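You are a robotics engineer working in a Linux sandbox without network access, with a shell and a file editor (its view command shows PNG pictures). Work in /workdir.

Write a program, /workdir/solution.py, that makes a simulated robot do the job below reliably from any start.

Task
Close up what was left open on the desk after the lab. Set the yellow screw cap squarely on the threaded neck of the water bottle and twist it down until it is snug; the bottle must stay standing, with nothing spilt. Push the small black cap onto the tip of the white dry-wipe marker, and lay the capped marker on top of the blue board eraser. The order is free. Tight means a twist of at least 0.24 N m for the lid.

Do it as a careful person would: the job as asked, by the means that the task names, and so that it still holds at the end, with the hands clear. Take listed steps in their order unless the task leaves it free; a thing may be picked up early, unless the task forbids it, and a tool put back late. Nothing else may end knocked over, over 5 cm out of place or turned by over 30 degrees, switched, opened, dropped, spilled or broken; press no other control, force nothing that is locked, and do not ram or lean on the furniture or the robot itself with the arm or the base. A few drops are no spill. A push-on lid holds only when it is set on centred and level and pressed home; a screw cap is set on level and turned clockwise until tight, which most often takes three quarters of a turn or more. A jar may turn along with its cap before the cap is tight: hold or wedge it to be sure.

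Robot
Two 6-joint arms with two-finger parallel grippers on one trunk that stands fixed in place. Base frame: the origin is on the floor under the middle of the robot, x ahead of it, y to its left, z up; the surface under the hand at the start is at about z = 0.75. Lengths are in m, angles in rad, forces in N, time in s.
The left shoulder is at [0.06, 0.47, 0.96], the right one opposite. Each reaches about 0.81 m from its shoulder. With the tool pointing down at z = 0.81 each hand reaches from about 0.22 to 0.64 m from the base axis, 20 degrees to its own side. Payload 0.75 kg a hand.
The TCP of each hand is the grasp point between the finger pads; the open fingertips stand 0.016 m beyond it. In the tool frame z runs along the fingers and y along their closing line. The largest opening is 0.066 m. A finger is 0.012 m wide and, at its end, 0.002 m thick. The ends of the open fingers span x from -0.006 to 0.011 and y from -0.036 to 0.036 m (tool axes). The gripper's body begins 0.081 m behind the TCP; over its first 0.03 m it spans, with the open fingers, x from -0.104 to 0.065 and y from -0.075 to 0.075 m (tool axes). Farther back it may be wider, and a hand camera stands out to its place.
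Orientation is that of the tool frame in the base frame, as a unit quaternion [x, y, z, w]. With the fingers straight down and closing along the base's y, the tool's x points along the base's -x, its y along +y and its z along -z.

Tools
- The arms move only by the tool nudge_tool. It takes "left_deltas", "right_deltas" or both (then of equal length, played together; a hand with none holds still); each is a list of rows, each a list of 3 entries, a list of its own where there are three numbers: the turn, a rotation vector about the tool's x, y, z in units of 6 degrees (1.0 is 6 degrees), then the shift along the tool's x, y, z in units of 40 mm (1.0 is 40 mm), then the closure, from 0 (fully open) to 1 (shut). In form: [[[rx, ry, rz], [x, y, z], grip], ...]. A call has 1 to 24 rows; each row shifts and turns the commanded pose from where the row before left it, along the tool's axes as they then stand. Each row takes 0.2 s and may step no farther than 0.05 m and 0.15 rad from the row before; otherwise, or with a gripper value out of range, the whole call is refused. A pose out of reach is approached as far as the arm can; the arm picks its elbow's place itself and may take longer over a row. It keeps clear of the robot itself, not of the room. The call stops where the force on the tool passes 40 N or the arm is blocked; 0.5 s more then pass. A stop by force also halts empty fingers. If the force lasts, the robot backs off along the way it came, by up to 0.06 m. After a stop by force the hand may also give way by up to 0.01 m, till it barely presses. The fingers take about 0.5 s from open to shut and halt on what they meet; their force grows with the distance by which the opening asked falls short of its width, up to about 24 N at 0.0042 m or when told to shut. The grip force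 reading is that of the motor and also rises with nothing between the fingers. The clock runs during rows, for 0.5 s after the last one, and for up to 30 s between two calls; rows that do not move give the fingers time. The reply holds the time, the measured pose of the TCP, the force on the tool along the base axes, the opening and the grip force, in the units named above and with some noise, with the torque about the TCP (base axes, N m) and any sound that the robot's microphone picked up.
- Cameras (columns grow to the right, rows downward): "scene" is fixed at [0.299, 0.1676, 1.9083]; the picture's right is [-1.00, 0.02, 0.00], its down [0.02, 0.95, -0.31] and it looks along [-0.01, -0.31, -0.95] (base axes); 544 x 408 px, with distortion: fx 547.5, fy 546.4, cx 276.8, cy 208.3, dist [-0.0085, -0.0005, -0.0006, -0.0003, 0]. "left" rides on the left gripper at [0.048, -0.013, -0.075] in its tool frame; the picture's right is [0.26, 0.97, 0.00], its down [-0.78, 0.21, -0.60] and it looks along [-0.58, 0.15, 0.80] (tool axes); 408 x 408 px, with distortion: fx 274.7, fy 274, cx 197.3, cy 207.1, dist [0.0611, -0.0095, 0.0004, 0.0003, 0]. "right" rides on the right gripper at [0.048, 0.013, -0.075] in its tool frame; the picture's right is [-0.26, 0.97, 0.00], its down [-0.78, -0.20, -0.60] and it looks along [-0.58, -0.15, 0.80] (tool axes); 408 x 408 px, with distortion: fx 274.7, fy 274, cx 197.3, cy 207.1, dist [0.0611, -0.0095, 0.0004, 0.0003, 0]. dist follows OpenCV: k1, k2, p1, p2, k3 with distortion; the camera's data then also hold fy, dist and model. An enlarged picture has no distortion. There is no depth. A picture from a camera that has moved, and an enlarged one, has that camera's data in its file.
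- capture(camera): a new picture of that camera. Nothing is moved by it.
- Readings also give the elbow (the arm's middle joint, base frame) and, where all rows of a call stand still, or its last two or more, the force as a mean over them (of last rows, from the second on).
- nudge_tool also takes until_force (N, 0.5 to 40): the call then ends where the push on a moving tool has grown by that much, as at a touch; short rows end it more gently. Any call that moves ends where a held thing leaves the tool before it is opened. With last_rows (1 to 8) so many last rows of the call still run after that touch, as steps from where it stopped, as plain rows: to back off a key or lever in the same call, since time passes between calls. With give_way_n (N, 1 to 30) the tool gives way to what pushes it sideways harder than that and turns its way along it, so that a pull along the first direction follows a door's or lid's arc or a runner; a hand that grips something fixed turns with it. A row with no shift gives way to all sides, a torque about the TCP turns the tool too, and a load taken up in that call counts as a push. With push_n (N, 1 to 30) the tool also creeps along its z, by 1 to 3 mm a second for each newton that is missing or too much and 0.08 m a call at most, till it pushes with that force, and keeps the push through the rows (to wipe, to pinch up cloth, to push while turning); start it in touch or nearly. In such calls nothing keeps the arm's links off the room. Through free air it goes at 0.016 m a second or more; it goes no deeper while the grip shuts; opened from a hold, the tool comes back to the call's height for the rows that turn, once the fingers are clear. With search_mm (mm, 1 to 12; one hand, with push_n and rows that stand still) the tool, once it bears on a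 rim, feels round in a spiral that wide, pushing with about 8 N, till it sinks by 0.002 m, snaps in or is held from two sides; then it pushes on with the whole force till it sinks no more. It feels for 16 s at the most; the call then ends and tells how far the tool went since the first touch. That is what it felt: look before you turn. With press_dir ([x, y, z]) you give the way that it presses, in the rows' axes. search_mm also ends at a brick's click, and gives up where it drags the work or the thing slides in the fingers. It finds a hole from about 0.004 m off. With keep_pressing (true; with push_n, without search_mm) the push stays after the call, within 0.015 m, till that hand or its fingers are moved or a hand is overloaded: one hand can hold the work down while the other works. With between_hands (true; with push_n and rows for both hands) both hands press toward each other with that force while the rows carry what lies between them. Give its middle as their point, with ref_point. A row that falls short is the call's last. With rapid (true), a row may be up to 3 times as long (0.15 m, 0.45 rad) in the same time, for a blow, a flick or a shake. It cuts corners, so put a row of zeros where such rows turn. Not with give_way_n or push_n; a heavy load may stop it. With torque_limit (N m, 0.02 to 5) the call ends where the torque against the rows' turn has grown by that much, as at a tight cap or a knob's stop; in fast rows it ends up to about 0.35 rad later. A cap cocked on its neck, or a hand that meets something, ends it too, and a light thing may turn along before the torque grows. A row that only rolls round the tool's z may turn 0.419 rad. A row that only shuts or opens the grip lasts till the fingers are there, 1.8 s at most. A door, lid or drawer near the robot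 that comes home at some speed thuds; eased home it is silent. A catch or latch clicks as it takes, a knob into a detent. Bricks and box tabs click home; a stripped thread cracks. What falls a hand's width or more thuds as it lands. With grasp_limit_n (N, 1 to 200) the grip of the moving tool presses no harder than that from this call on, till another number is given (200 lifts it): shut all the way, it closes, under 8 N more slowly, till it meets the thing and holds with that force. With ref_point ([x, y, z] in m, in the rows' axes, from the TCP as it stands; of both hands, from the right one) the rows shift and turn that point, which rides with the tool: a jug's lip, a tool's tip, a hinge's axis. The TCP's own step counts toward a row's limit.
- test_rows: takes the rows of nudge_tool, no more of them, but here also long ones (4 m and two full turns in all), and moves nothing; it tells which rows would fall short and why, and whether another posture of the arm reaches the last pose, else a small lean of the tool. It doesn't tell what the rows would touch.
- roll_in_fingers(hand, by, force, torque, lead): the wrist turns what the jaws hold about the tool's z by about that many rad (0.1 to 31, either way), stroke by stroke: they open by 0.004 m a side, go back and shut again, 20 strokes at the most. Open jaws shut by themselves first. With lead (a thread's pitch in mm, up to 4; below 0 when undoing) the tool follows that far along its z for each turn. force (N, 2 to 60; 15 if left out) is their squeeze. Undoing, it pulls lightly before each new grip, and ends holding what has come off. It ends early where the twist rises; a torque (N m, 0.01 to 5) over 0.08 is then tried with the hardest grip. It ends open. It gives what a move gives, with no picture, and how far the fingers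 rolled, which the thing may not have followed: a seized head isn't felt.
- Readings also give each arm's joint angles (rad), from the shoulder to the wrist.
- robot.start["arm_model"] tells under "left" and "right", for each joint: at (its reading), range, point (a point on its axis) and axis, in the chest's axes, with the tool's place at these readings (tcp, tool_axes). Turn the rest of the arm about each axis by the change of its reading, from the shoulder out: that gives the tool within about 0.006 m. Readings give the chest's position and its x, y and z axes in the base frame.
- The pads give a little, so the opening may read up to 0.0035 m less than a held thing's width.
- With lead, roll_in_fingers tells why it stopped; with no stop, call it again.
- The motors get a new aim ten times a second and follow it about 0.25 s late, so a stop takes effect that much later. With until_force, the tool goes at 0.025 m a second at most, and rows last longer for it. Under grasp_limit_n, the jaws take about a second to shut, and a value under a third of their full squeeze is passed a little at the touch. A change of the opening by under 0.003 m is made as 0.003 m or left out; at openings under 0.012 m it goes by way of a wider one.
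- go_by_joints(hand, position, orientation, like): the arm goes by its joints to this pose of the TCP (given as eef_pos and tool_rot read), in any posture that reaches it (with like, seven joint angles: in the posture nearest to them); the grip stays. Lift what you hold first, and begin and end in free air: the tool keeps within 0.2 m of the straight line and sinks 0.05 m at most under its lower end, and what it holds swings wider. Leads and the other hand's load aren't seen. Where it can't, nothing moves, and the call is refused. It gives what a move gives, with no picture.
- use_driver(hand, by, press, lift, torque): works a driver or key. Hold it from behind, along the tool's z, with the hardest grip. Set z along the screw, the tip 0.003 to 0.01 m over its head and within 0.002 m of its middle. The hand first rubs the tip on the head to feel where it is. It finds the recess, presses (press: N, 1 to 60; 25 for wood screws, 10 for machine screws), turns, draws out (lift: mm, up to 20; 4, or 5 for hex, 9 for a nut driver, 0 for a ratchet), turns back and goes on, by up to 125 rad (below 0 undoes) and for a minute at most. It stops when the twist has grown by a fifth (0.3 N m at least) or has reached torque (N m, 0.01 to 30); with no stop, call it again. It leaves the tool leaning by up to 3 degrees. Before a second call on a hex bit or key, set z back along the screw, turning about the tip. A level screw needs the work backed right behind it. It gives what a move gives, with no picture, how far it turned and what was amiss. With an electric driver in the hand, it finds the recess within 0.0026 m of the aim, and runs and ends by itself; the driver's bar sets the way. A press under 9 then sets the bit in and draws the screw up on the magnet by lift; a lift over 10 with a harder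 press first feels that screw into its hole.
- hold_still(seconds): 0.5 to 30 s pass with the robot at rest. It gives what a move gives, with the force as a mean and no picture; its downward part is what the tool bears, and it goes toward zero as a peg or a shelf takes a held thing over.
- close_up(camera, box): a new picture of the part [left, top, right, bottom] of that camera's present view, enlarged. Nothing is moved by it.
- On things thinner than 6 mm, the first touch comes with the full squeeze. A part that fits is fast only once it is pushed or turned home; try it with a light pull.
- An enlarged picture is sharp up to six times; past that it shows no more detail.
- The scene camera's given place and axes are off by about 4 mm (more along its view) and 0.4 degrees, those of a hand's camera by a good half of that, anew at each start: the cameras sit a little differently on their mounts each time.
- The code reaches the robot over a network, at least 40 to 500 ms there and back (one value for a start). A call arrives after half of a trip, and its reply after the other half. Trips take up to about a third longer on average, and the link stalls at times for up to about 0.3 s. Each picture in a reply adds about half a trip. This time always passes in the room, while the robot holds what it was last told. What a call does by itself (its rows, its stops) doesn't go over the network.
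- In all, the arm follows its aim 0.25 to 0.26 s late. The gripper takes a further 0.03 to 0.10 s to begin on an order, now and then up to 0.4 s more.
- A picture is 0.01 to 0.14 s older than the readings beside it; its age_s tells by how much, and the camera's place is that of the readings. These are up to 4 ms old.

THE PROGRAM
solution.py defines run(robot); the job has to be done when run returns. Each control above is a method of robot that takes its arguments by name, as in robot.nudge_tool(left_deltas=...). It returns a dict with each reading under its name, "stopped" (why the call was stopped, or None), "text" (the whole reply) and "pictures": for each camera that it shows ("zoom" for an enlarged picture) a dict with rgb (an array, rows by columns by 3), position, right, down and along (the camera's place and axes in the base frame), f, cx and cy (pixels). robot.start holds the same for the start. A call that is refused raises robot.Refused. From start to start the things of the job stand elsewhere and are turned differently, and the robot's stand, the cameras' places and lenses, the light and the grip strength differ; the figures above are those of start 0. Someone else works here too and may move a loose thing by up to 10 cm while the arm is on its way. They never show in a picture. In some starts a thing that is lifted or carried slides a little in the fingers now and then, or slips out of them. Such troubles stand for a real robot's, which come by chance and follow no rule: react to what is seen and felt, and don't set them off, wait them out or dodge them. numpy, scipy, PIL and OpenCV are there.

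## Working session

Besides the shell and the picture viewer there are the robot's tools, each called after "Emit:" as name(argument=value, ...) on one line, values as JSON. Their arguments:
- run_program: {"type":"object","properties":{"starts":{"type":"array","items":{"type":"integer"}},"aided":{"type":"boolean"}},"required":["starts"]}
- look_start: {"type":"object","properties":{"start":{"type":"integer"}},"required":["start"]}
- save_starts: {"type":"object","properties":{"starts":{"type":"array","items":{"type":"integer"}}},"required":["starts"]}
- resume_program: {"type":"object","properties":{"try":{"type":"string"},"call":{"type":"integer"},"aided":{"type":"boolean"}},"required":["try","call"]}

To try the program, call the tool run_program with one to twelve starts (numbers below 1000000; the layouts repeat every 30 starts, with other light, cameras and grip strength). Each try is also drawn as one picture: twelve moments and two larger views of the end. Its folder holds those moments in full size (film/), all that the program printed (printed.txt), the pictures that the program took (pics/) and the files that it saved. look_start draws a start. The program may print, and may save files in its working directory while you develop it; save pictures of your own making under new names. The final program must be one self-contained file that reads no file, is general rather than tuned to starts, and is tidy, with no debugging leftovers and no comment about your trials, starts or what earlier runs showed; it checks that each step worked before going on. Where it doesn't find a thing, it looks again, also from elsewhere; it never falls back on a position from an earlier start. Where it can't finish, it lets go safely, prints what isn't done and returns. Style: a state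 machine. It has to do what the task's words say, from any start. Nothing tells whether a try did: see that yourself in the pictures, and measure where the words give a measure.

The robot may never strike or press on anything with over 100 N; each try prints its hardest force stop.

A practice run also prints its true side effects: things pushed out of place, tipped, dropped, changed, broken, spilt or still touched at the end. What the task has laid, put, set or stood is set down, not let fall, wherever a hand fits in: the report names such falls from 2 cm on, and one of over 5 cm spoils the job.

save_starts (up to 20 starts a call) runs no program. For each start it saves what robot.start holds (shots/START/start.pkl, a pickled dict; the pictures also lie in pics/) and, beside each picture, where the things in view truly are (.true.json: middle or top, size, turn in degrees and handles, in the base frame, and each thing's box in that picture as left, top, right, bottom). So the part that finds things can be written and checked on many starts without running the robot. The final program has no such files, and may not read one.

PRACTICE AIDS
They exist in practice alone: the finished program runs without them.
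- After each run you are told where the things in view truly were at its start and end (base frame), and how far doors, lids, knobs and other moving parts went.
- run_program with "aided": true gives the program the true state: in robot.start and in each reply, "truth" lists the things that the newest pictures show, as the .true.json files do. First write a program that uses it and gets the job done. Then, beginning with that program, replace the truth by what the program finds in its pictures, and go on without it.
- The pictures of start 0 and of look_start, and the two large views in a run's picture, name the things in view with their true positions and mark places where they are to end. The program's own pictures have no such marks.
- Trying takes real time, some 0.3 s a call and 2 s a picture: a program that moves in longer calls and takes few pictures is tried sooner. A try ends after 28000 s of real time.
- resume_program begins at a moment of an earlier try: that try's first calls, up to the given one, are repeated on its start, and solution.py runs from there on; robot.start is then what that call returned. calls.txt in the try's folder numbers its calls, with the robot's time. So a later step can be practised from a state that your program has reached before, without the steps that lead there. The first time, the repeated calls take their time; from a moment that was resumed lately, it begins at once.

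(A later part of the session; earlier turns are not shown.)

Emit:
run_program(starts=[302,305,307,309,311,313,315,318,320,323])

```text
start 302: the program ran to its end; ended at 555 s after 476 calls; force stops 0; side effects: none; picture: runs/037_start302/film.png
truly, at the start (base frame, m): dry-wipe marker middle [0.541, -0.073, 0.758], turned -45.0 degrees; board eraser middle [0.462, -0.255, 0.764], turned -98.0 degrees; water bottle middle [0.318, -0.365, 0.856], turned 115.0 degrees; microphone mute key middle [0.264, -0.54, 0.925], slid to -0.0 (shut 0.0, open 0.002); microphone head middle [0.264, -0.54, 0.87], turned to -0.0 degrees (shut 0.0, open 35.0); monitor screen middle [0.565, -0.657, 1.033], turned to -0.0 degrees (shut 0.0, open 15.0); kit leaflet middle [0.386, -0.443, 0.751], its own corners [[0.296, -0.453, 0.75], [0.366, -0.531, 0.751], [0.476, -0.432, 0.75], [0.406, -0.354, 0.75]], 100% lying open; desk microphone middle [0.264, -0.54, 0.8], turned -45.0 degrees; microphone cord middle [0.398, -0.617, 0.781]; lid middle [0.24, -0.311, 0.756], turned -45.0 degrees; phone home key middle [0.503, -0.433, 0.761], slid to -0.0 (shut 0.0, open 0.002)
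truly, at the end (base frame, m): dry-wipe marker middle [0.465, -0.244, 0.787], turned -6.0 degrees; board eraser middle [0.462, -0.255, 0.764], turned -98.0 degrees; water bottle middle [0.318, -0.365, 0.856], turned 106.0 degrees; lid middle [0.318, -0.365, 0.96], turned 82.0 degrees; microphone mute key middle [0.264, -0.54, 0.925], slid to -0.0 (shut 0.0, open 0.002); microphone head middle [0.264, -0.54, 0.87], turned to -0.0 degrees (shut 0.0, open 35.0); kit leaflet middle [0.386, -0.443, 0.751], its own corners [[0.296, -0.453, 0.75], [0.366, -0.531, 0.751], [0.476, -0.432, 0.75], [0.406, -0.354, 0.75]], 100% lying open; desk microphone middle [0.264, -0.54, 0.8], turned -45.0 degrees; marker cap middle [0.472, -0.189, 0.786], turned 170.0 degrees; phone home key middle [0.503, -0.433, 0.761], slid to -0.0 (shut 0.0, open 0.002); monitor screen middle [0.565, -0.657, 1.033], turned to -0.0 degrees (shut 0.0, open 15.0)
truly, parts that move: microphone mute key slides from 0 (shut) to 2 (open) mm: -0 at the start, -0 to -0 on the way, -0 at the end; microphone head turns from 0 (shut) to 35 (open) degrees: -0 at the start, -0 to -0 on the way, -0 at the end; monitor screen turns from 0 (shut) to 15 (open) degrees: -0 at the start, -0 to -0 on the way, -0 at the end; phone home key slides from 0 (shut) to 2 (open) mm: -0 at the start, -0 to -0 on the way, -0 at the end; top left desk drawer slides from 0 (shut) to 400 (open) mm: 0 at the start, 0 to 0 on the way, 0 at the end; blue car rear right wheel turns from 0 (shut) to 360 (open) degrees: 2.1 at the start, 2.1 to 2.1 on the way, 2.1 at the end; middle left desk drawer slides from 0 (shut) to 400 (open) mm: 0 at the start, 0 to 0 on the way, 0 at the end
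steady_bottle: the fingers did not close on the bottle as expected

start 305: the program ran to its end; ended at 726 s after 557 calls; force stops 0; side effects: none; picture: runs/037_start305/film.png
truly, at the start (base frame, m): dry-wipe marker middle [0.576, -0.108, 0.758], turned -45.0 degrees; board eraser middle [0.317, -0.208, 0.764], turned -30.0 degrees; water bottle middle [0.402, -0.335, 0.856], turned -14.0 degrees; microphone mute key middle [0.299, -0.575, 0.925], slid to -0.0 (shut 0.0, open 0.002); microphone head middle [0.299, -0.575, 0.87], turned to -0.0 degrees (shut 0.0, open 35.0); monitor screen middle [0.6, -0.692, 1.033], turned to -0.0 degrees (shut 0.0, open 15.0); desk microphone middle [0.299, -0.575, 0.8], turned -45.0 degrees; kit leaflet middle [0.421, -0.478, 0.751], its own corners [[0.331, -0.489, 0.75], [0.402, -0.567, 0.751], [0.512, -0.467, 0.75], [0.441, -0.389, 0.75]], 100% lying open; lid middle [0.276, -0.346, 0.756], turned -45.0 degrees; microphone cord middle [0.433, -0.653, 0.781]; phone home key middle [0.539, -0.468, 0.761], slid to -0.0 (shut 0.0, open 0.002); white bottle cap middle [0.336, -0.689, 0.76], turned -45.0 degrees; pen middle [0.569, -0.524, 0.765], turned -42.0 degrees; paper scrap middle [0.415, -0.698, 0.751], its own corners [[0.384, -0.679, 0.751], [0.41, -0.734, 0.751], [0.446, -0.717, 0.751], [0.42, -0.662, 0.75]], 100% lying open; blue toy car middle [0.208, -0.684, 0.762], turned -146.0 degrees; mobile phone middle [0.585, -0.515, 0.755], turned -45.0 degrees
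truly, at the end (base frame, m): dry-wipe marker middle [0.307, -0.203, 0.787], turned -120.0 degrees; board eraser middle [0.317, -0.208, 0.764], turned -30.0 degrees; water bottle middle [0.401, -0.336, 0.856], turned -18.0 degrees; lid middle [0.401, -0.336, 0.96], turned -137.0 degrees; microphone mute key middle [0.299, -0.575, 0.925], slid to -0.0 (shut 0.0, open 0.002); microphone head middle [0.299, -0.575, 0.87], turned to -0.0 degrees (shut 0.0, open 35.0); marker cap middle [0.259, -0.174, 0.787], turned 60.0 degrees; kit leaflet middle [0.421, -0.478, 0.751], its own corners [[0.331, -0.489, 0.75], [0.402, -0.567, 0.751], [0.512, -0.467, 0.75], [0.441, -0.389, 0.75]], 100% lying open; desk microphone middle [0.299, -0.575, 0.8], turned -45.0 degrees
truly, parts that move: microphone mute key slides from 0 (shut) to 2 (open) mm: -0 at the start, -0 to -0 on the way, -0 at the end; microphone head turns from 0 (shut) to 35 (open) degrees: -0 at the start, -0 to -0 on the way, -0 at the end; monitor screen turns from 0 (shut) to 15 (open) degrees: -0 at the start, -0 to -0 on the way, -0 at the end; phone home key slides from 0 (shut) to 2 (open) mm: -0 at the start, -0 to -0 on the way, -0 at the end; top right desk drawer slides from 0 (shut) to 400 (open) mm: 0 at the start, 0 to 0 on the way, 0 at the end; top left desk drawer slides from 0 (shut) to 400 (open) mm: 0 at the start, 0 to 0 on the way, 0 at the end; blue car rear right wheel turns from 0 (shut) to 360 (open) degrees: 2.1 at the start, 2.1 to 2.1 on the way, 2.1 at the end; middle left desk drawer slides from 0 (shut) to 400 (open) mm: 0 at the start, 0 to 0 on the way, 0 at the end
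shift_bottle: the bottle slides in the fingers

start 307: the program ran to its end; ended at 584 s after 442 calls; force stops 0; side effects: none; picture: runs/037_start307/film.png
truly, at the start (base frame, m): dry-wipe marker middle [0.541, -0.073, 0.758], turned -45.0 degrees; board eraser middle [0.424, -0.214, 0.764], turned -174.0 degrees; water bottle middle [0.256, -0.218, 0.856], turned 108.0 degrees; microphone mute key middle [0.264, -0.54, 0.925], slid to -0.0 (shut 0.0, open 0.002); microphone head middle [0.264, -0.54, 0.87], turned to -0.0 degrees (shut 0.0, open 35.0); monitor screen middle [0.565, -0.657, 1.033], turned to -0.0 degrees (shut 0.0, open 15.0); lid middle [0.24, -0.311, 0.756], turned -45.0 degrees; desk microphone middle [0.264, -0.54, 0.8], turned -45.0 degrees; kit leaflet middle [0.386, -0.443, 0.751], its own corners [[0.296, -0.453, 0.75], [0.366, -0.531, 0.751], [0.476, -0.432, 0.75], [0.406, -0.354, 0.75]], 100% lying open
truly, at the end (base frame, m): dry-wipe marker middle [0.431, -0.213, 0.787], turned -83.0 degrees; board eraser middle [0.424, -0.214, 0.764], turned -174.0 degrees; water bottle middle [0.255, -0.223, 0.856], turned 108.0 degrees; lid middle [0.255, -0.223, 0.96], turned 75.0 degrees; microphone mute key middle [0.264, -0.54, 0.925], slid to -0.0 (shut 0.0, open 0.002); microphone head middle [0.264, -0.54, 0.87], turned to -0.0 degrees (shut 0.0, open 35.0); kit leaflet middle [0.386, -0.443, 0.751], its own corners [[0.296, -0.453, 0.75], [0.366, -0.531, 0.751], [0.476, -0.432, 0.75], [0.406, -0.354, 0.75]], 100% lying open; desk microphone middle [0.264, -0.54, 0.8], turned -45.0 degrees; marker cap middle [0.487, -0.208, 0.787], turned -83.0 degrees; phone home key middle [0.503, -0.433, 0.761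], slid to -0.0 (shut 0.0, open 0.002); monitor screen middle [0.565, -0.657, 1.033], turned to -0.0 degrees (shut 0.0, open 15.0)
truly, parts that move: microphone mute key slides from 0 (shut) to 2 (open) mm: -0 at the start, -0 to -0 on the way, -0 at the end; microphone head turns from 0 (shut) to 35 (open) degrees: -0 at the start, -0 to -0 on the way, -0 at the end; monitor screen turns from 0 (shut) to 15 (open) degrees: -0 at the start, -0 to -0 on the way, -0 at the end; phone home key slides from 0 (shut) to 2 (open) mm: -0 at the start, -0 to -0 on the way, -0 at the end; blue car rear right wheel turns from 0 (shut) to 360 (open) degrees: 2.1 at the start, 2.1 to 2.1 on the way, 2.1 at the end; top left desk drawer slides from 0 (shut) to 400 (open) mm: 0 at the start, 0 to 0 on the way, 0 at the end; middle left desk drawer slides from 0 (shut) to 400 (open) mm: 0 at the start, 0 to 0 on the way, 0 at the end

start 309: the program ran to its end; ended at 347 s after 206 calls; force stops 0; side effects: none; picture: runs/037_start309/film.png
truly, at the start (base frame, m): dry-wipe marker middle [0.541, -0.073, 0.758], turned -45.0 degrees; board eraser middle [0.278, -0.207, 0.764], turned 167.0 degrees; water bottle middle [0.402, -0.24, 0.856], turned 32.0 degrees; microphone mute key middle [0.264, -0.54, 0.925], slid to -0.0 (shut 0.0, open 0.002); microphone head middle [0.264, -0.54, 0.87], turned to -0.0 degrees (shut 0.0, open 35.0); monitor screen middle [0.565, -0.657, 1.033], turned to -0.0 degrees (shut 0.0, open 15.0); desk microphone middle [0.264, -0.54, 0.8], turned -45.0 degrees; kit leaflet middle [0.386, -0.443, 0.751], its own corners [[0.296, -0.453, 0.75], [0.366, -0.531, 0.751], [0.476, -0.432, 0.75], [0.406, -0.354, 0.75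]], 100% lying open; microphone cord middle [0.398, -0.617, 0.781]; lid middle [0.24, -0.311, 0.756], turned -45.0 degrees; phone home key middle [0.503, -0.433, 0.761], slid to -0.0 (shut 0.0, open 0.002); white bottle cap middle [0.301, -0.654, 0.76], turned -45.0 degrees; pen middle [0.534, -0.489, 0.765], turned -42.0 degrees; paper scrap middle [0.38, -0.663, 0.751], its own corners [[0.349, -0.644, 0.751], [0.374, -0.698, 0.751], [0.41, -0.681, 0.751], [0.385, -0.627, 0.75]], 100% lying open; blue toy car middle [0.172, -0.649, 0.762], turned -146.0 degrees; mobile phone middle [0.55, -0.479, 0.755], turned -45.0 degrees
truly, at the end (base frame, m): dry-wipe marker middle [0.558, -0.257, 0.811], turned 27.0 degrees; board eraser middle [0.302, -0.271, 0.764], turned 166.0 degrees; water bottle middle [0.402, -0.24, 0.856], turned 32.0 degrees; microphone mute key middle [0.264, -0.54, 0.925], slid to -0.0 (shut 0.0, open 0.002); microphone head middle [0.264, -0.54, 0.87], turned to -0.0 degrees (shut 0.0, open 35.0); lid middle [0.24, -0.311, 0.756], turned -45.0 degrees; marker cap middle [0.557, -0.257, 0.867], turned -175.0 degrees; kit leaflet middle [0.386, -0.443, 0.751], its own corners [[0.296, -0.453, 0.75], [0.366, -0.531, 0.751], [0.476, -0.432, 0.75], [0.406, -0.354, 0.75]], 100% lying open; desk microphone middle [0.264, -0.54, 0.8], turned -45.0 degrees; phone home key middle [0.503, -0.433, 0.761], slid to -0.0 (shut 0.0, open 0.002); monitor screen middle [0.565, -0.657, 1.033], turned to -0.0 degrees (shut 0.0, open 15.0)
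truly, parts that move: microphone mute key slides from 0 (shut) to 2 (open) mm: -0 at the start, -0 to -0 on the way, -0 at the end; microphone head turns from 0 (shut) to 35 (open) degrees: -0 at the start, -0 to -0 on the way, -0 at the end; monitor screen turns from 0 (shut) to 15 (open) degrees: -0 at the start, -0 to -0 on the way, -0 at the end; phone home key slides from 0 (shut) to 2 (open) mm: -0 at the start, -0 to -0 on the way, -0 at the end; top left desk drawer slides from 0 (shut) to 400 (open) mm: 0 at the start, 0 to 0 on the way, 0 at the end; blue car rear right wheel turns from 0 (shut) to 360 (open) degrees: 2.1 at the start, 2.1 to 2.1 on the way, 2.1 at the end; middle left desk drawer slides from 0 (shut) to 400 (open) mm: 0 at the start, 0 to 0 on the way, 0 at the end
lay_down: the eraser has been moved
decide: there is no room to go on
decide: there is no room to go on
decide: there is no room to go on
Not done: the marker does not lie on the eraser
Not done: the bottle's cap is not tight

start 311: the program ran to its end; ended at 677 s after 568 calls; force stops 0; side effects: none; picture: runs/037_start311/film.png
truly, at the start (base frame, m): dry-wipe marker middle [0.541, -0.073, 0.758], turned -45.0 degrees; board eraser middle [0.435, -0.174, 0.764], turned 59.0 degrees; water bottle middle [0.459, -0.31, 0.856], turned 25.0 degrees; microphone mute key middle [0.264, -0.539, 0.925], slid to -0.0 (shut 0.0, open 0.002); marker cap middle [0.383, -0.128, 0.767], turned -45.0 degrees; microphone head middle [0.264, -0.539, 0.87], turned to -0.0 degrees (shut 0.0, open 35.0); monitor screen middle [0.565, -0.657, 1.033], turned to -0.0 degrees (shut 0.0, open 15.0); lid middle [0.241, -0.311, 0.756], turned -45.0 degrees
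truly, at the end (base frame, m): dry-wipe marker middle [0.408, -0.213, 0.787], turned -30.0 degrees; board eraser middle [0.409, -0.225, 0.764], turned 60.0 degrees; water bottle middle [0.46, -0.312, 0.856], turned 29.0 degrees; lid middle [0.46, -0.312, 0.96], turned 77.0 degrees; microphone mute key middle [0.264, -0.539, 0.925], slid to -0.0 (shut 0.0, open 0.002); microphone head middle [0.264, -0.539, 0.87], turned to -0.0 degrees (shut 0.0, open 35.0); kit leaflet middle [0.386, -0.442, 0.751], its own corners [[0.296, -0.453, 0.75], [0.366, -0.531, 0.751], [0.476, -0.432, 0.75], [0.406, -0.354, 0.75]], 100% lying open; desk microphone middle [0.264, -0.539, 0.8], turned -45.0 degrees; marker cap middle [0.437, -0.165, 0.787], turned -29.0 degrees; phone home key middle [0.504, -0.433, 0.761], slid to -0.0 (shut 0.0, open 0.002); monitor screen middle [0.565, -0.657, 1.033], turned to -0.0 degrees (shut 0.0, open 15.0)
truly, parts that move: microphone mute key slides from 0 (shut) to 2 (open) mm: -0 at the start, -0 to -0 on the way, -0 at the end; microphone head turns from 0 (shut) to 35 (open) degrees: -0 at the start, -0 to -0 on the way, -0 at the end; monitor screen turns from 0 (shut) to 15 (open) degrees: -0 at the start, -0 to -0 on the way, -0 at the end; phone home key slides from 0 (shut) to 2 (open) mm: -0 at the start, -0 to -0 on the way, -0 at the end; top left desk drawer slides from 0 (shut) to 400 (open) mm: 0 at the start, 0 to 0 on the way, 0 at the end; blue car rear right wheel turns from 0 (shut) to 360 (open) degrees: 2.1 at the start, 2.1 to 2.1 on the way, 2.1 at the end; middle left desk drawer slides from 0 (shut) to 400 (open) mm: 0 at the start, 0 to 0 on the way, 0 at the end
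set_cap_on: the eraser has been moved

start 313: the program ran to its end; ended at 465 s after 421 calls; force stops 0; side effects: none; picture: runs/037_start313/film.png
truly, at the start (base frame, m): dry-wipe marker middle [0.541, -0.073, 0.758], turned -45.0 degrees; board eraser middle [0.446, -0.262, 0.764], turned -37.0 degrees; water bottle middle [0.284, -0.24, 0.856], turned 57.0 degrees; microphone mute key middle [0.264, -0.54, 0.925], slid to -0.0 (shut 0.0, open 0.002); microphone head middle [0.264, -0.54, 0.87], turned to -0.0 degrees (shut 0.0, open 35.0); monitor screen middle [0.565, -0.657, 1.033], turned to -0.0 degrees (shut 0.0, open 15.0); kit leaflet middle [0.386, -0.443, 0.751], its own corners [[0.296, -0.453, 0.75], [0.366, -0.531, 0.751], [0.476, -0.432, 0.75], [0.406, -0.354, 0.75]], 100% lying open; lid middle [0.24, -0.311, 0.756], turned -45.0 degrees; desk microphone middle [0.264, -0.54, 0.8], turned -45.0 degrees; phone home key middle [0.503, -0.433, 0.761], slid to -0.0 (shut 0.0, open 0.002); microphone cord middle [0.398, -0.617, 0.781]; pen middle [0.534, -0.489, 0.765], turned -42.0 degrees; mobile phone middle [0.55, -0.479, 0.755], turned -45.0 degrees; white bottle cap middle [0.301, -0.654, 0.76], turned -45.0 degrees; marker cap middle [0.383, -0.128, 0.767], turned -45.0 degrees
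truly, at the end (base frame, m): dry-wipe marker middle [0.438, -0.26, 0.787], turned -127.0 degrees; board eraser middle [0.446, -0.262, 0.764], turned -37.0 degrees; water bottle middle [0.286, -0.241, 0.856], turned 54.0 degrees; lid middle [0.286, -0.241, 0.96], turned 78.0 degrees; microphone mute key middle [0.264, -0.54, 0.925], slid to -0.0 (shut 0.0, open 0.002); microphone head middle [0.264, -0.54, 0.87], turned to -0.0 degrees (shut 0.0, open 35.0); marker cap middle [0.394, -0.226, 0.788], turned 54.0 degrees; kit leaflet middle [0.386, -0.443, 0.751], its own corners [[0.296, -0.453, 0.75], [0.366, -0.531, 0.751], [0.476, -0.432, 0.75], [0.406, -0.354, 0.75]], 100% lying open; desk microphone middle [0.264, -0.54, 0.8], turned -45.0 degrees; phone home key middle [0.503, -0.433, 0.761], slid to -0.0 (shut 0.0, open 0.002)
truly, parts that move: microphone mute key slides from 0 (shut) to 2 (open) mm: -0 at the start, -0 to -0 on the way, -0 at the end; microphone head turns from 0 (shut) to 35 (open) degrees: -0 at the start, -0 to -0 on the way, -0 at the end; monitor screen turns from 0 (shut) to 15 (open) degrees: -0 at the start, -0 to -0 on the way, -0 at the end; phone home key slides from 0 (shut) to 2 (open) mm: -0 at the start, -0 to -0 on the way, -0 at the end; top left desk drawer slides from 0 (shut) to 400 (open) mm: 0 at the start, 0 to 0 on the way, 0 at the end; middle left desk drawer slides from 0 (shut) to 400 (open) mm: 0 at the start, 0 to 0 on the way, 0 at the end

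start 315: the program ran to its end; ended at 696 s after 471 calls; force stops 0; side effects: board marker/cap tipped; board marker/cap on the floor; picture: runs/037_start315/film.png
truly, at the start (base frame, m): dry-wipe marker middle [0.541, -0.073, 0.758], turned -45.0 degrees; board eraser middle [0.432, -0.214, 0.764], turned 18.0 degrees; water bottle middle [0.31, -0.337, 0.856], turned -135.0 degrees; microphone mute key middle [0.264, -0.54, 0.925], slid to -0.0 (shut 0.0, open 0.002); microphone head middle [0.264, -0.54, 0.87], turned to -0.0 degrees (shut 0.0, open 35.0); monitor screen middle [0.565, -0.657, 1.033], turned to -0.0 degrees (shut 0.0, open 15.0); kit leaflet middle [0.386, -0.443, 0.751], its own corners [[0.296, -0.453, 0.75], [0.366, -0.531, 0.751], [0.476, -0.432, 0.75], [0.406, -0.354, 0.75]], 100% lying open; desk microphone middle [0.264, -0.54, 0.8], turned -45.0 degrees; phone home key middle [0.503, -0.433, 0.761], slid to -0.0 (shut 0.0, open 0.002); lid middle [0.24, -0.311, 0.756], turned -45.0 degrees; microphone cord middle [0.398, -0.617, 0.781]; pen middle [0.534, -0.489, 0.765], turned -42.0 degrees; mobile phone middle [0.55, -0.479, 0.755], turned -45.0 degrees; white bottle cap middle [0.301, -0.654, 0.76], turned -45.0 degrees; paper scrap middle [0.38, -0.663, 0.751], its own corners [[0.349, -0.644, 0.751], [0.374, -0.698, 0.751], [0.41, -0.681, 0.751], [0.385, -0.627, 0.75]], 100% lying open; marker cap middle [0.383, -0.128, 0.767], turned -45.0 degrees
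truly, at the end (base frame, m): dry-wipe marker middle [0.504, -0.314, 0.759], turned -86.0 degrees; board eraser middle [0.432, -0.214, 0.764], turned 18.0 degrees; water bottle middle [0.309, -0.34, 0.856], turned -137.0 degrees; lid middle [0.309, -0.34, 0.96], turned 60.0 degrees; microphone mute key middle [0.264, -0.54, 0.925], slid to -0.0 (shut 0.0, open 0.002); microphone head middle [0.264, -0.54, 0.87], turned to -0.0 degrees (shut 0.0, open 35.0); kit leaflet middle [0.386, -0.443, 0.751], its own corners [[0.296, -0.453, 0.75], [0.366, -0.531, 0.751], [0.476, -0.432, 0.75], [0.406, -0.354, 0.75]], 100% lying open; desk microphone middle [0.264, -0.54, 0.8], turned -45.0 degrees; phone home key middle [0.503, -0.433, 0.761], slid to -0.0 (shut 0.0, open 0.002); monitor screen middle [0.565, -0.657, 1.033], turned to -0.0 degrees (shut 0.0, open 15.0)
truly, parts that move: microphone mute key slides from 0 (shut) to 2 (open) mm: -0 at the start, -0 to -0 on the way, -0 at the end; microphone head turns from 0 (shut) to 35 (open) degrees: -0 at the start, -0 to -0 on the way, -0 at the end; monitor screen turns from 0 (shut) to 15 (open) degrees: -0 at the start, -0 to -0 on the way, -0 at the end; phone home key slides from 0 (shut) to 2 (open) mm: -0 at the start, -0 to -0 on the way, -0 at the end; top left desk drawer slides from 0 (shut) to 400 (open) mm: 0 at the start, 0 to 0 on the way, 0 at the end; blue car rear right wheel turns from 0 (shut) to 360 (open) degrees: 2.1 at the start, 2.1 to 2.1 on the way, 2.1 at the end; middle left desk drawer slides from 0 (shut) to 400 (open) mm: 0 at the start, 0 to 0 on the way, 0 at the end
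press_cap: the marker has been moved
decide: the marker cap was not found
decide: the marker cap was not found
decide: the marker cap was not found
Not done: the marker's cap is not pressed home
Not done: the marker does not lie on the eraser

start 318: the program ran to its end; ended at 702 s after 692 calls; force stops 0; side effects: none; picture: runs/037_start318/film.png
truly, at the start (base frame, m): dry-wipe marker middle [0.541, -0.073, 0.758], turned -45.0 degrees; board eraser middle [0.431, -0.192, 0.764], turned 39.0 degrees; water bottle middle [0.445, -0.3, 0.856], turned 82.0 degrees; microphone mute key middle [0.264, -0.54, 0.925], slid to -0.0 (shut 0.0, open 0.002); microphone head middle [0.264, -0.54, 0.87], turned to -0.0 degrees (shut 0.0, open 35.0); lid middle [0.24, -0.311, 0.756], turned -45.0 degrees; marker cap middle [0.383, -0.128, 0.767], turned -45.0 degrees
truly, at the end (base frame, m): dry-wipe marker middle [0.438, -0.184, 0.787], turned 128.0 degrees; board eraser middle [0.431, -0.192, 0.764], turned 39.0 degrees; water bottle middle [0.445, -0.299, 0.856], turned 79.0 degrees; lid middle [0.445, -0.299, 0.96], turned 77.0 degrees; microphone mute key middle [0.264, -0.54, 0.925], slid to -0.0 (shut 0.0, open 0.002); microphone head middle [0.264, -0.54, 0.87], turned to -0.0 degrees (shut 0.0, open 35.0); kit leaflet middle [0.386, -0.443, 0.751], its own corners [[0.296, -0.453, 0.75], [0.366, -0.531, 0.751], [0.476, -0.432, 0.75], [0.406, -0.354, 0.75]], 100% lying open; desk microphone middle [0.264, -0.54, 0.8], turned -45.0 degrees; marker cap middle [0.481, -0.148, 0.787], turned 129.0 degrees; phone home key middle [0.503, -0.433, 0.761], slid to -0.0 (shut 0.0, open 0.002)
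truly, parts that move: microphone mute key slides from 0 (shut) to 2 (open) mm: -0 at the start, -0 to -0 on the way, -0 at the end; microphone head turns from 0 (shut) to 35 (open) degrees: -0 at the start, -0 to -0 on the way, -0 at the end; monitor screen turns from 0 (shut) to 15 (open) degrees: -0 at the start, -0 to -0 on the way, -0 at the end; phone home key slides from 0 (shut) to 2 (open) mm: -0 at the start, -0 to -0 on the way, -0 at the end; top left desk drawer slides from 0 (shut) to 400 (open) mm: 0 at the start, 0 to 0 on the way, 0 at the end; blue car rear right wheel turns from 0 (shut) to 360 (open) degrees: 2.1 at the start, 2.1 to 2.1 on the way, 2.1 at the end; middle left desk drawer slides from 0 (shut) to 400 (open) mm: 0 at the start, 0 to 0 on the way, 0 at the end; top right desk drawer slides from 0 (shut) to 400 (open) mm: 0 at the start, 0 to 0 on the way, 0 at the end
lay_down: the marker is not where it was

start 320: the program ran to its end; ended at 935 s after 806 calls; force stops 0; side effects: none; picture: runs/037_start320/film.png
truly, at the start (base frame, m): dry-wipe marker middle [0.541, -0.073, 0.758], turned -45.0 degrees; board eraser middle [0.419, -0.177, 0.764], turned 48.0 degrees; water bottle middle [0.464, -0.267, 0.856], turned 76.0 degrees; microphone mute key middle [0.264, -0.54, 0.925], slid to -0.0 (shut 0.0, open 0.002); microphone head middle [0.264, -0.54, 0.87], turned to -0.0 degrees (shut 0.0, open 35.0); lid middle [0.24, -0.311, 0.756], turned -45.0 degrees; kit leaflet middle [0.386, -0.443, 0.751], its own corners [[0.296, -0.453, 0.75], [0.366, -0.531, 0.751], [0.476, -0.432, 0.75], [0.406, -0.354, 0.75]], 100% lying open; desk microphone middle [0.264, -0.54, 0.8], turned -45.0 degrees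; monitor screen middle [0.565, -0.657, 1.033], turned to -0.0 degrees (shut 0.0, open 15.0); phone home key middle [0.503, -0.433, 0.761], slid to -0.0 (shut 0.0, open 0.002); microphone cord middle [0.398, -0.617, 0.781]; pen middle [0.534, -0.489, 0.765], turned -42.0 degrees; marker cap middle [0.383, -0.128, 0.767], turned -45.0 degrees; white bottle cap middle [0.301, -0.654, 0.76], turned -45.0 degrees; mobile phone middle [0.55, -0.479, 0.755], turned -45.0 degrees
truly, at the end (base frame, m): dry-wipe marker middle [0.427, -0.169, 0.787], turned -44.0 degrees; board eraser middle [0.422, -0.18, 0.764], turned 47.0 degrees; water bottle middle [0.455, -0.259, 0.856], turned 73.0 degrees; lid middle [0.455, -0.259, 0.96], turned 76.0 degrees; microphone mute key middle [0.264, -0.54, 0.925], slid to -0.0 (shut 0.0, open 0.002); microphone head middle [0.264, -0.54, 0.87], turned to -0.0 degrees (shut 0.0, open 35.0); kit leaflet middle [0.386, -0.443, 0.751], its own corners [[0.296, -0.453, 0.75], [0.366, -0.531, 0.751], [0.476, -0.432, 0.75], [0.406, -0.354, 0.75]], 100% lying open; desk microphone middle [0.264, -0.54, 0.8], turned -45.0 degrees; marker cap middle [0.465, -0.128, 0.786], turned -41.0 degrees; phone home key middle [0.503, -0.433, 0.761], slid to -0.0 (shut 0.0, open 0.002); monitor screen middle [0.565, -0.657, 1.033], turned to -0.0 degrees (shut 0.0, open 15.0)
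truly, parts that move: microphone mute key slides from 0 (shut) to 2 (open) mm: -0 at the start, -0 to -0 on the way, -0 at the end; microphone head turns from 0 (shut) to 35 (open) degrees: -0 at the start, -0 to -0 on the way, -0 at the end; monitor screen turns from 0 (shut) to 15 (open) degrees: -0 at the start, -0 to -0 on the way, -0 at the end; phone home key slides from 0 (shut) to 2 (open) mm: -0 at the start, -0 to -0 on the way, -0 at the end; top right desk drawer slides from 0 (shut) to 400 (open) mm: 0 at the start, 0 to 0 on the way, 0 at the end; top left desk drawer slides from 0 (shut) to 400 (open) mm: 0 at the start, 0 to 0 on the way, 0 at the end; blue car rear right wheel turns from 0 (shut) to 360 (open) degrees: 2.1 at the start, 2.1 to 2.1 on the way, 2.1 at the end; middle left desk drawer slides from 0 (shut) to 400 (open) mm: 0 at the start, 0 to 0 on the way, 0 at the end
shift_bottle: the bottle slides in the fingers
shift_bottle: the bottle slides in the fingers
shift_bottle: the bottle slides in the fingers
shift_bottle: the bottle slides in the fingers

start 323: the program ran to its end; ended at 539 s after 530 calls; force stops 0; side effects: none; picture: runs/037_start323/film.png
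truly, at the start (base frame, m): dry-wipe marker middle [0.541, -0.073, 0.758], turned -45.0 degrees; board eraser middle [0.394, -0.213, 0.764], turned -119.0 degrees; water bottle middle [0.315, -0.329, 0.856], turned 133.0 degrees; microphone mute key middle [0.264, -0.54, 0.925], slid to -0.0 (shut 0.0, open 0.002); microphone head middle [0.264, -0.54, 0.87], turned to -0.0 degrees (shut 0.0, open 35.0); monitor screen middle [0.565, -0.657, 1.033], turned to -0.0 degrees (shut 0.0, open 15.0); kit leaflet middle [0.386, -0.443, 0.751], its own corners [[0.296, -0.453, 0.75], [0.366, -0.531, 0.751], [0.476, -0.432, 0.75], [0.406, -0.354, 0.75]], 100% lying open; desk microphone middle [0.264, -0.54, 0.8], turned -45.0 degrees; microphone cord middle [0.398, -0.617, 0.781]; lid middle [0.24, -0.311, 0.756], turned -45.0 degrees; phone home key middle [0.503, -0.433, 0.761], slid to -0.0 (shut 0.0, open 0.002); pen middle [0.534, -0.489, 0.765], turned -42.0 degrees; white bottle cap middle [0.301, -0.654, 0.76], turned -45.0 degrees; mobile phone middle [0.55, -0.479, 0.755], turned -45.0 degrees; paper scrap middle [0.38, -0.663, 0.751], its own corners [[0.349, -0.644, 0.751], [0.374, -0.698, 0.751], [0.41, -0.681, 0.751], [0.385, -0.627, 0.75]], 100% lying open; blue toy car middle [0.172, -0.649, 0.762], turned -146.0 degrees
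truly, at the end (base frame, m): dry-wipe marker middle [0.393, -0.208, 0.787], turned 151.0 degrees; board eraser middle [0.394, -0.213, 0.764], turned -119.0 degrees; water bottle middle [0.312, -0.329, 0.856], turned 129.0 degrees; lid middle [0.312, -0.329, 0.96], turned 75.0 degrees; microphone mute key middle [0.264, -0.54, 0.925], slid to -0.0 (shut 0.0, open 0.002); microphone head middle [0.264, -0.54, 0.87], turned to -0.0 degrees (shut 0.0, open 35.0); marker cap middle [0.419, -0.159, 0.788], turned 151.0 degrees; kit leaflet middle [0.386, -0.443, 0.751], its own corners [[0.296, -0.453, 0.75], [0.366, -0.531, 0.751], [0.476, -0.432, 0.75], [0.406, -0.354, 0.75]], 100% lying open; desk microphone middle [0.264, -0.54, 0.8], turned -45.0 degrees; phone home key middle [0.503, -0.433, 0.761], slid to -0.0 (shut 0.0, open 0.002)
truly, parts that move: microphone mute key slides from 0 (shut) to 2 (open) mm: -0 at the start, -0 to -0 on the way, -0 at the end; microphone head turns from 0 (shut) to 35 (open) degrees: -0 at the start, -0 to -0 on the way, -0 at the end; monitor screen turns from 0 (shut) to 15 (open) degrees: -0 at the start, -0 to -0 on the way, -0 at the end; phone home key slides from 0 (shut) to 2 (open) mm: -0 at the start, -0 to -0 on the way, -0 at the end; top left desk drawer slides from 0 (shut) to 400 (open) mm: 0 at the start, 0 to 0 on the way, 0 at the end; blue car rear right wheel turns from 0 (shut) to 360 (open) degrees: 2.1 at the start, 2.1 to 2.1 on the way, 2.1 at the end; middle left desk drawer slides from 0 (shut) to 400 (open) mm: 0 at the start, 0 to 0 on the way, 0 at the end
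```

```bash
cd /workdir/runs/037_start315; ls; ls film; ls pics | wc -l; ls pics | sed -n 1,200p | grep png | tr '\n' ' ' | cut -c1-1500; echo; sed -n 1,8p calls.txt | cut -c1-200; cat printed.txt
```

```text
calls.txt
film
film.png
pics
printed.txt
solution.py
00_0s.png
01_25s.png
02_69s.png
03_93s.png
04_120s.png
05_168s.png
06_209s.png
07_308s.png
08_387s.png
09_478s.png
10_658s.png
11_696s.png
372
000_left.png 000_right.png 000_scene.png 004_zoom.png 005_zoom.png 006_zoom.png 007_zoom.png 010_zoom.png 013_zoom.png 015_zoom.png 018_zoom.png 021_zoom.png 022_zoom.png 026_zoom.png 027_zoom.png 031_zoom.png 032_zoom.png 033_zoom.png 035_zoom.png 036_zoom.png 037_zoom.png 046_zoom.png 049_zoom.png 050_zoom.png 051_zoom.png 066_zoom.png 067_zoom.png 068_zoom.png 071_zoom.png 072_zoom.png 073_zoom.png 075_zoom.png 076_zoom.png 077_zoom.png 092_zoom.png 096_zoom.png 097_zoom.png 098_zoom.png 110_zoom.png 111_zoom.png 112_zoom.png 117_zoom.png 118_zoom.png 120_zoom.png 122_zoom.png 123_zoom.png 124_zoom.png 132_zoom.png 135_zoom.png 136_zoom.png 137_zoom.png 139_zoom.png 140_zoom.png 141_zoom.png 166_zoom.png 170_zoom.png 172_zoom.png 174_zoom.png 177_zoom.png 180_zoom.png 182_zoom.png 184_zoom.png 186_zoom.png 189_zoom.png 190_zoom.png 195_zoom.png 196_zoom.png 197_zoom.png 200_zoom.png 201_zoom.png 202_zoom.png 207_zoom.png 209_zoom.png 211_zoom.png 214_zoom.png 216_zoom.png 218_zoom.png 220_zoom.png 222_zoom.png 224_zoom.png 226_zoom.png 228_zoom.png 230_zoom.png 233_zoom.png 235_zoom.png 237_zoom.png 239_zoom.png 241_zoom.png 243_zoom.png 245_zoom.png 247_zoom.png 249_zoom.png 251_zoom.png 254_zoom.png 256_zoom.png 258_zoom.png 260_zoom.png 262_zoom.png 264_zoom.png 265_zoom.png 

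1 2.1 s nudge_tool
2 5.2 s nudge_tool
3 5.5 s close_up
4 6.0 s close_up
5 6.7 s close_up
6 7.2 s close_up
7 10.9 s nudge_tool
8 11.2 s close_up
press_cap: the marker has been moved
decide: the marker cap was not found
decide: the marker cap was not found
decide: the marker cap was not found
Not done: the marker's cap is not pressed home
Not done: the marker does not lie on the eraser
```

View /workdir/runs/037_start315/film.png

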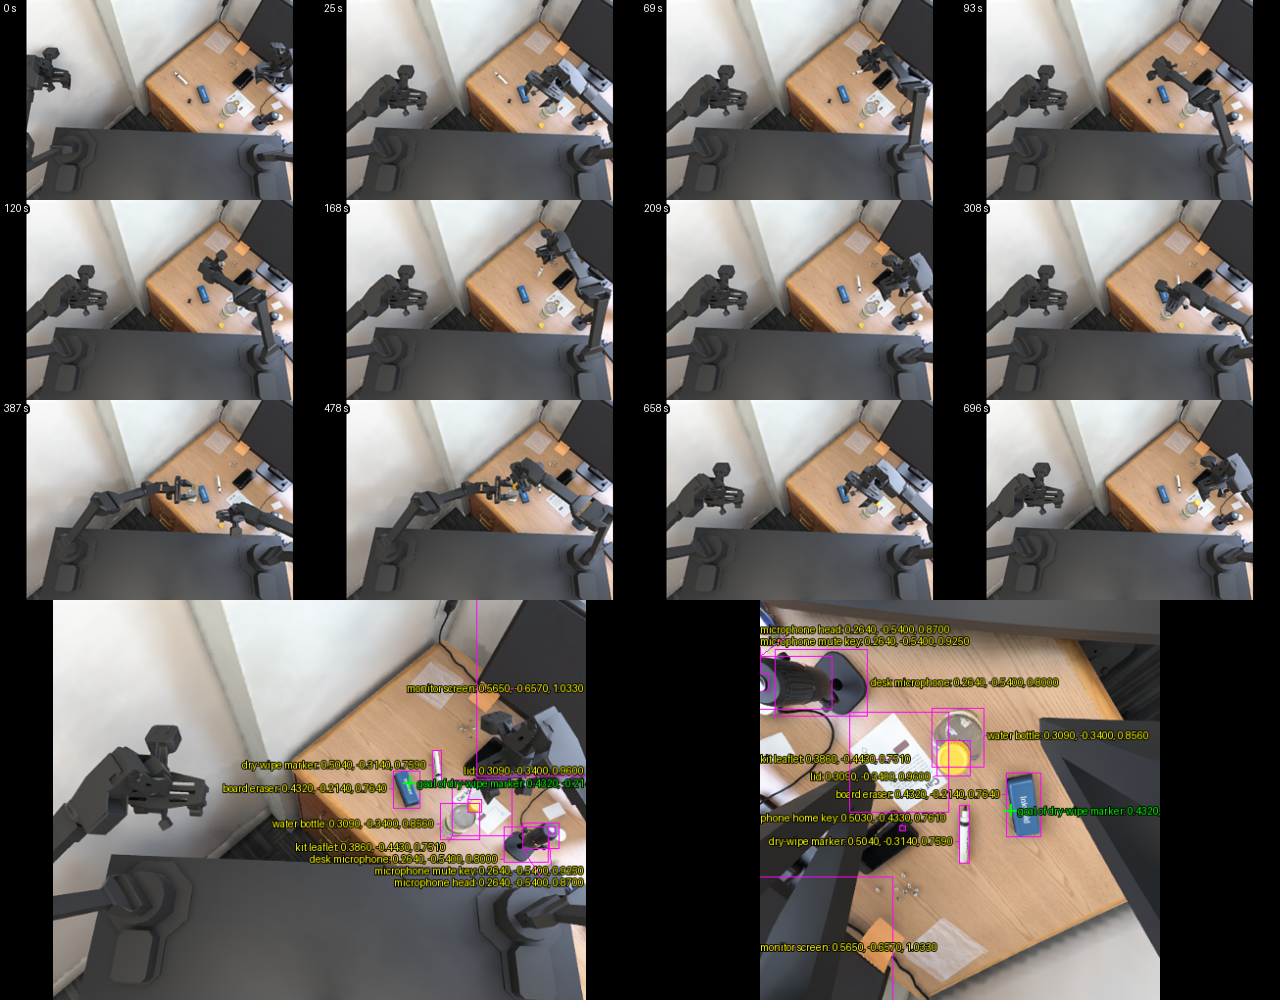

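```bash
cd /workdir; ls; ls runs | tail -30; wc -l src/*; cat runs/037_start315/printed.txt | head -50
```

```text
dev
pics
runs
shots
solution.py
src
src_bak_034
start0
032_start54
032_start76
032_start79
032_start83
033_start0
034_start0
035_start25
035_start26
035_start27
035_start28
035_start29
035_start45
035_start76
035_start79
036_start1
036_start10
036_start12
036_start17
036_start19
036_start4
037_start302
037_start305
037_start307
037_start309
037_start311
037_start313
037_start315
037_start318
037_start320
037_start323
   152 src/a_geometry.py
   385 src/b_vision.py
   353 src/c_arm.py
   320 src/d_things.py
   286 src/e_plan.py
   358 src/f_job.py
   473 src/g_states.py
    10 src/header.txt
  2337 total
press_cap: the marker has been moved
decide: the marker cap was not found
decide: the marker cap was not found
decide: the marker cap was not found
Not done: the marker's cap is not pressed home
Not done: the marker does not lie on the eraser
```

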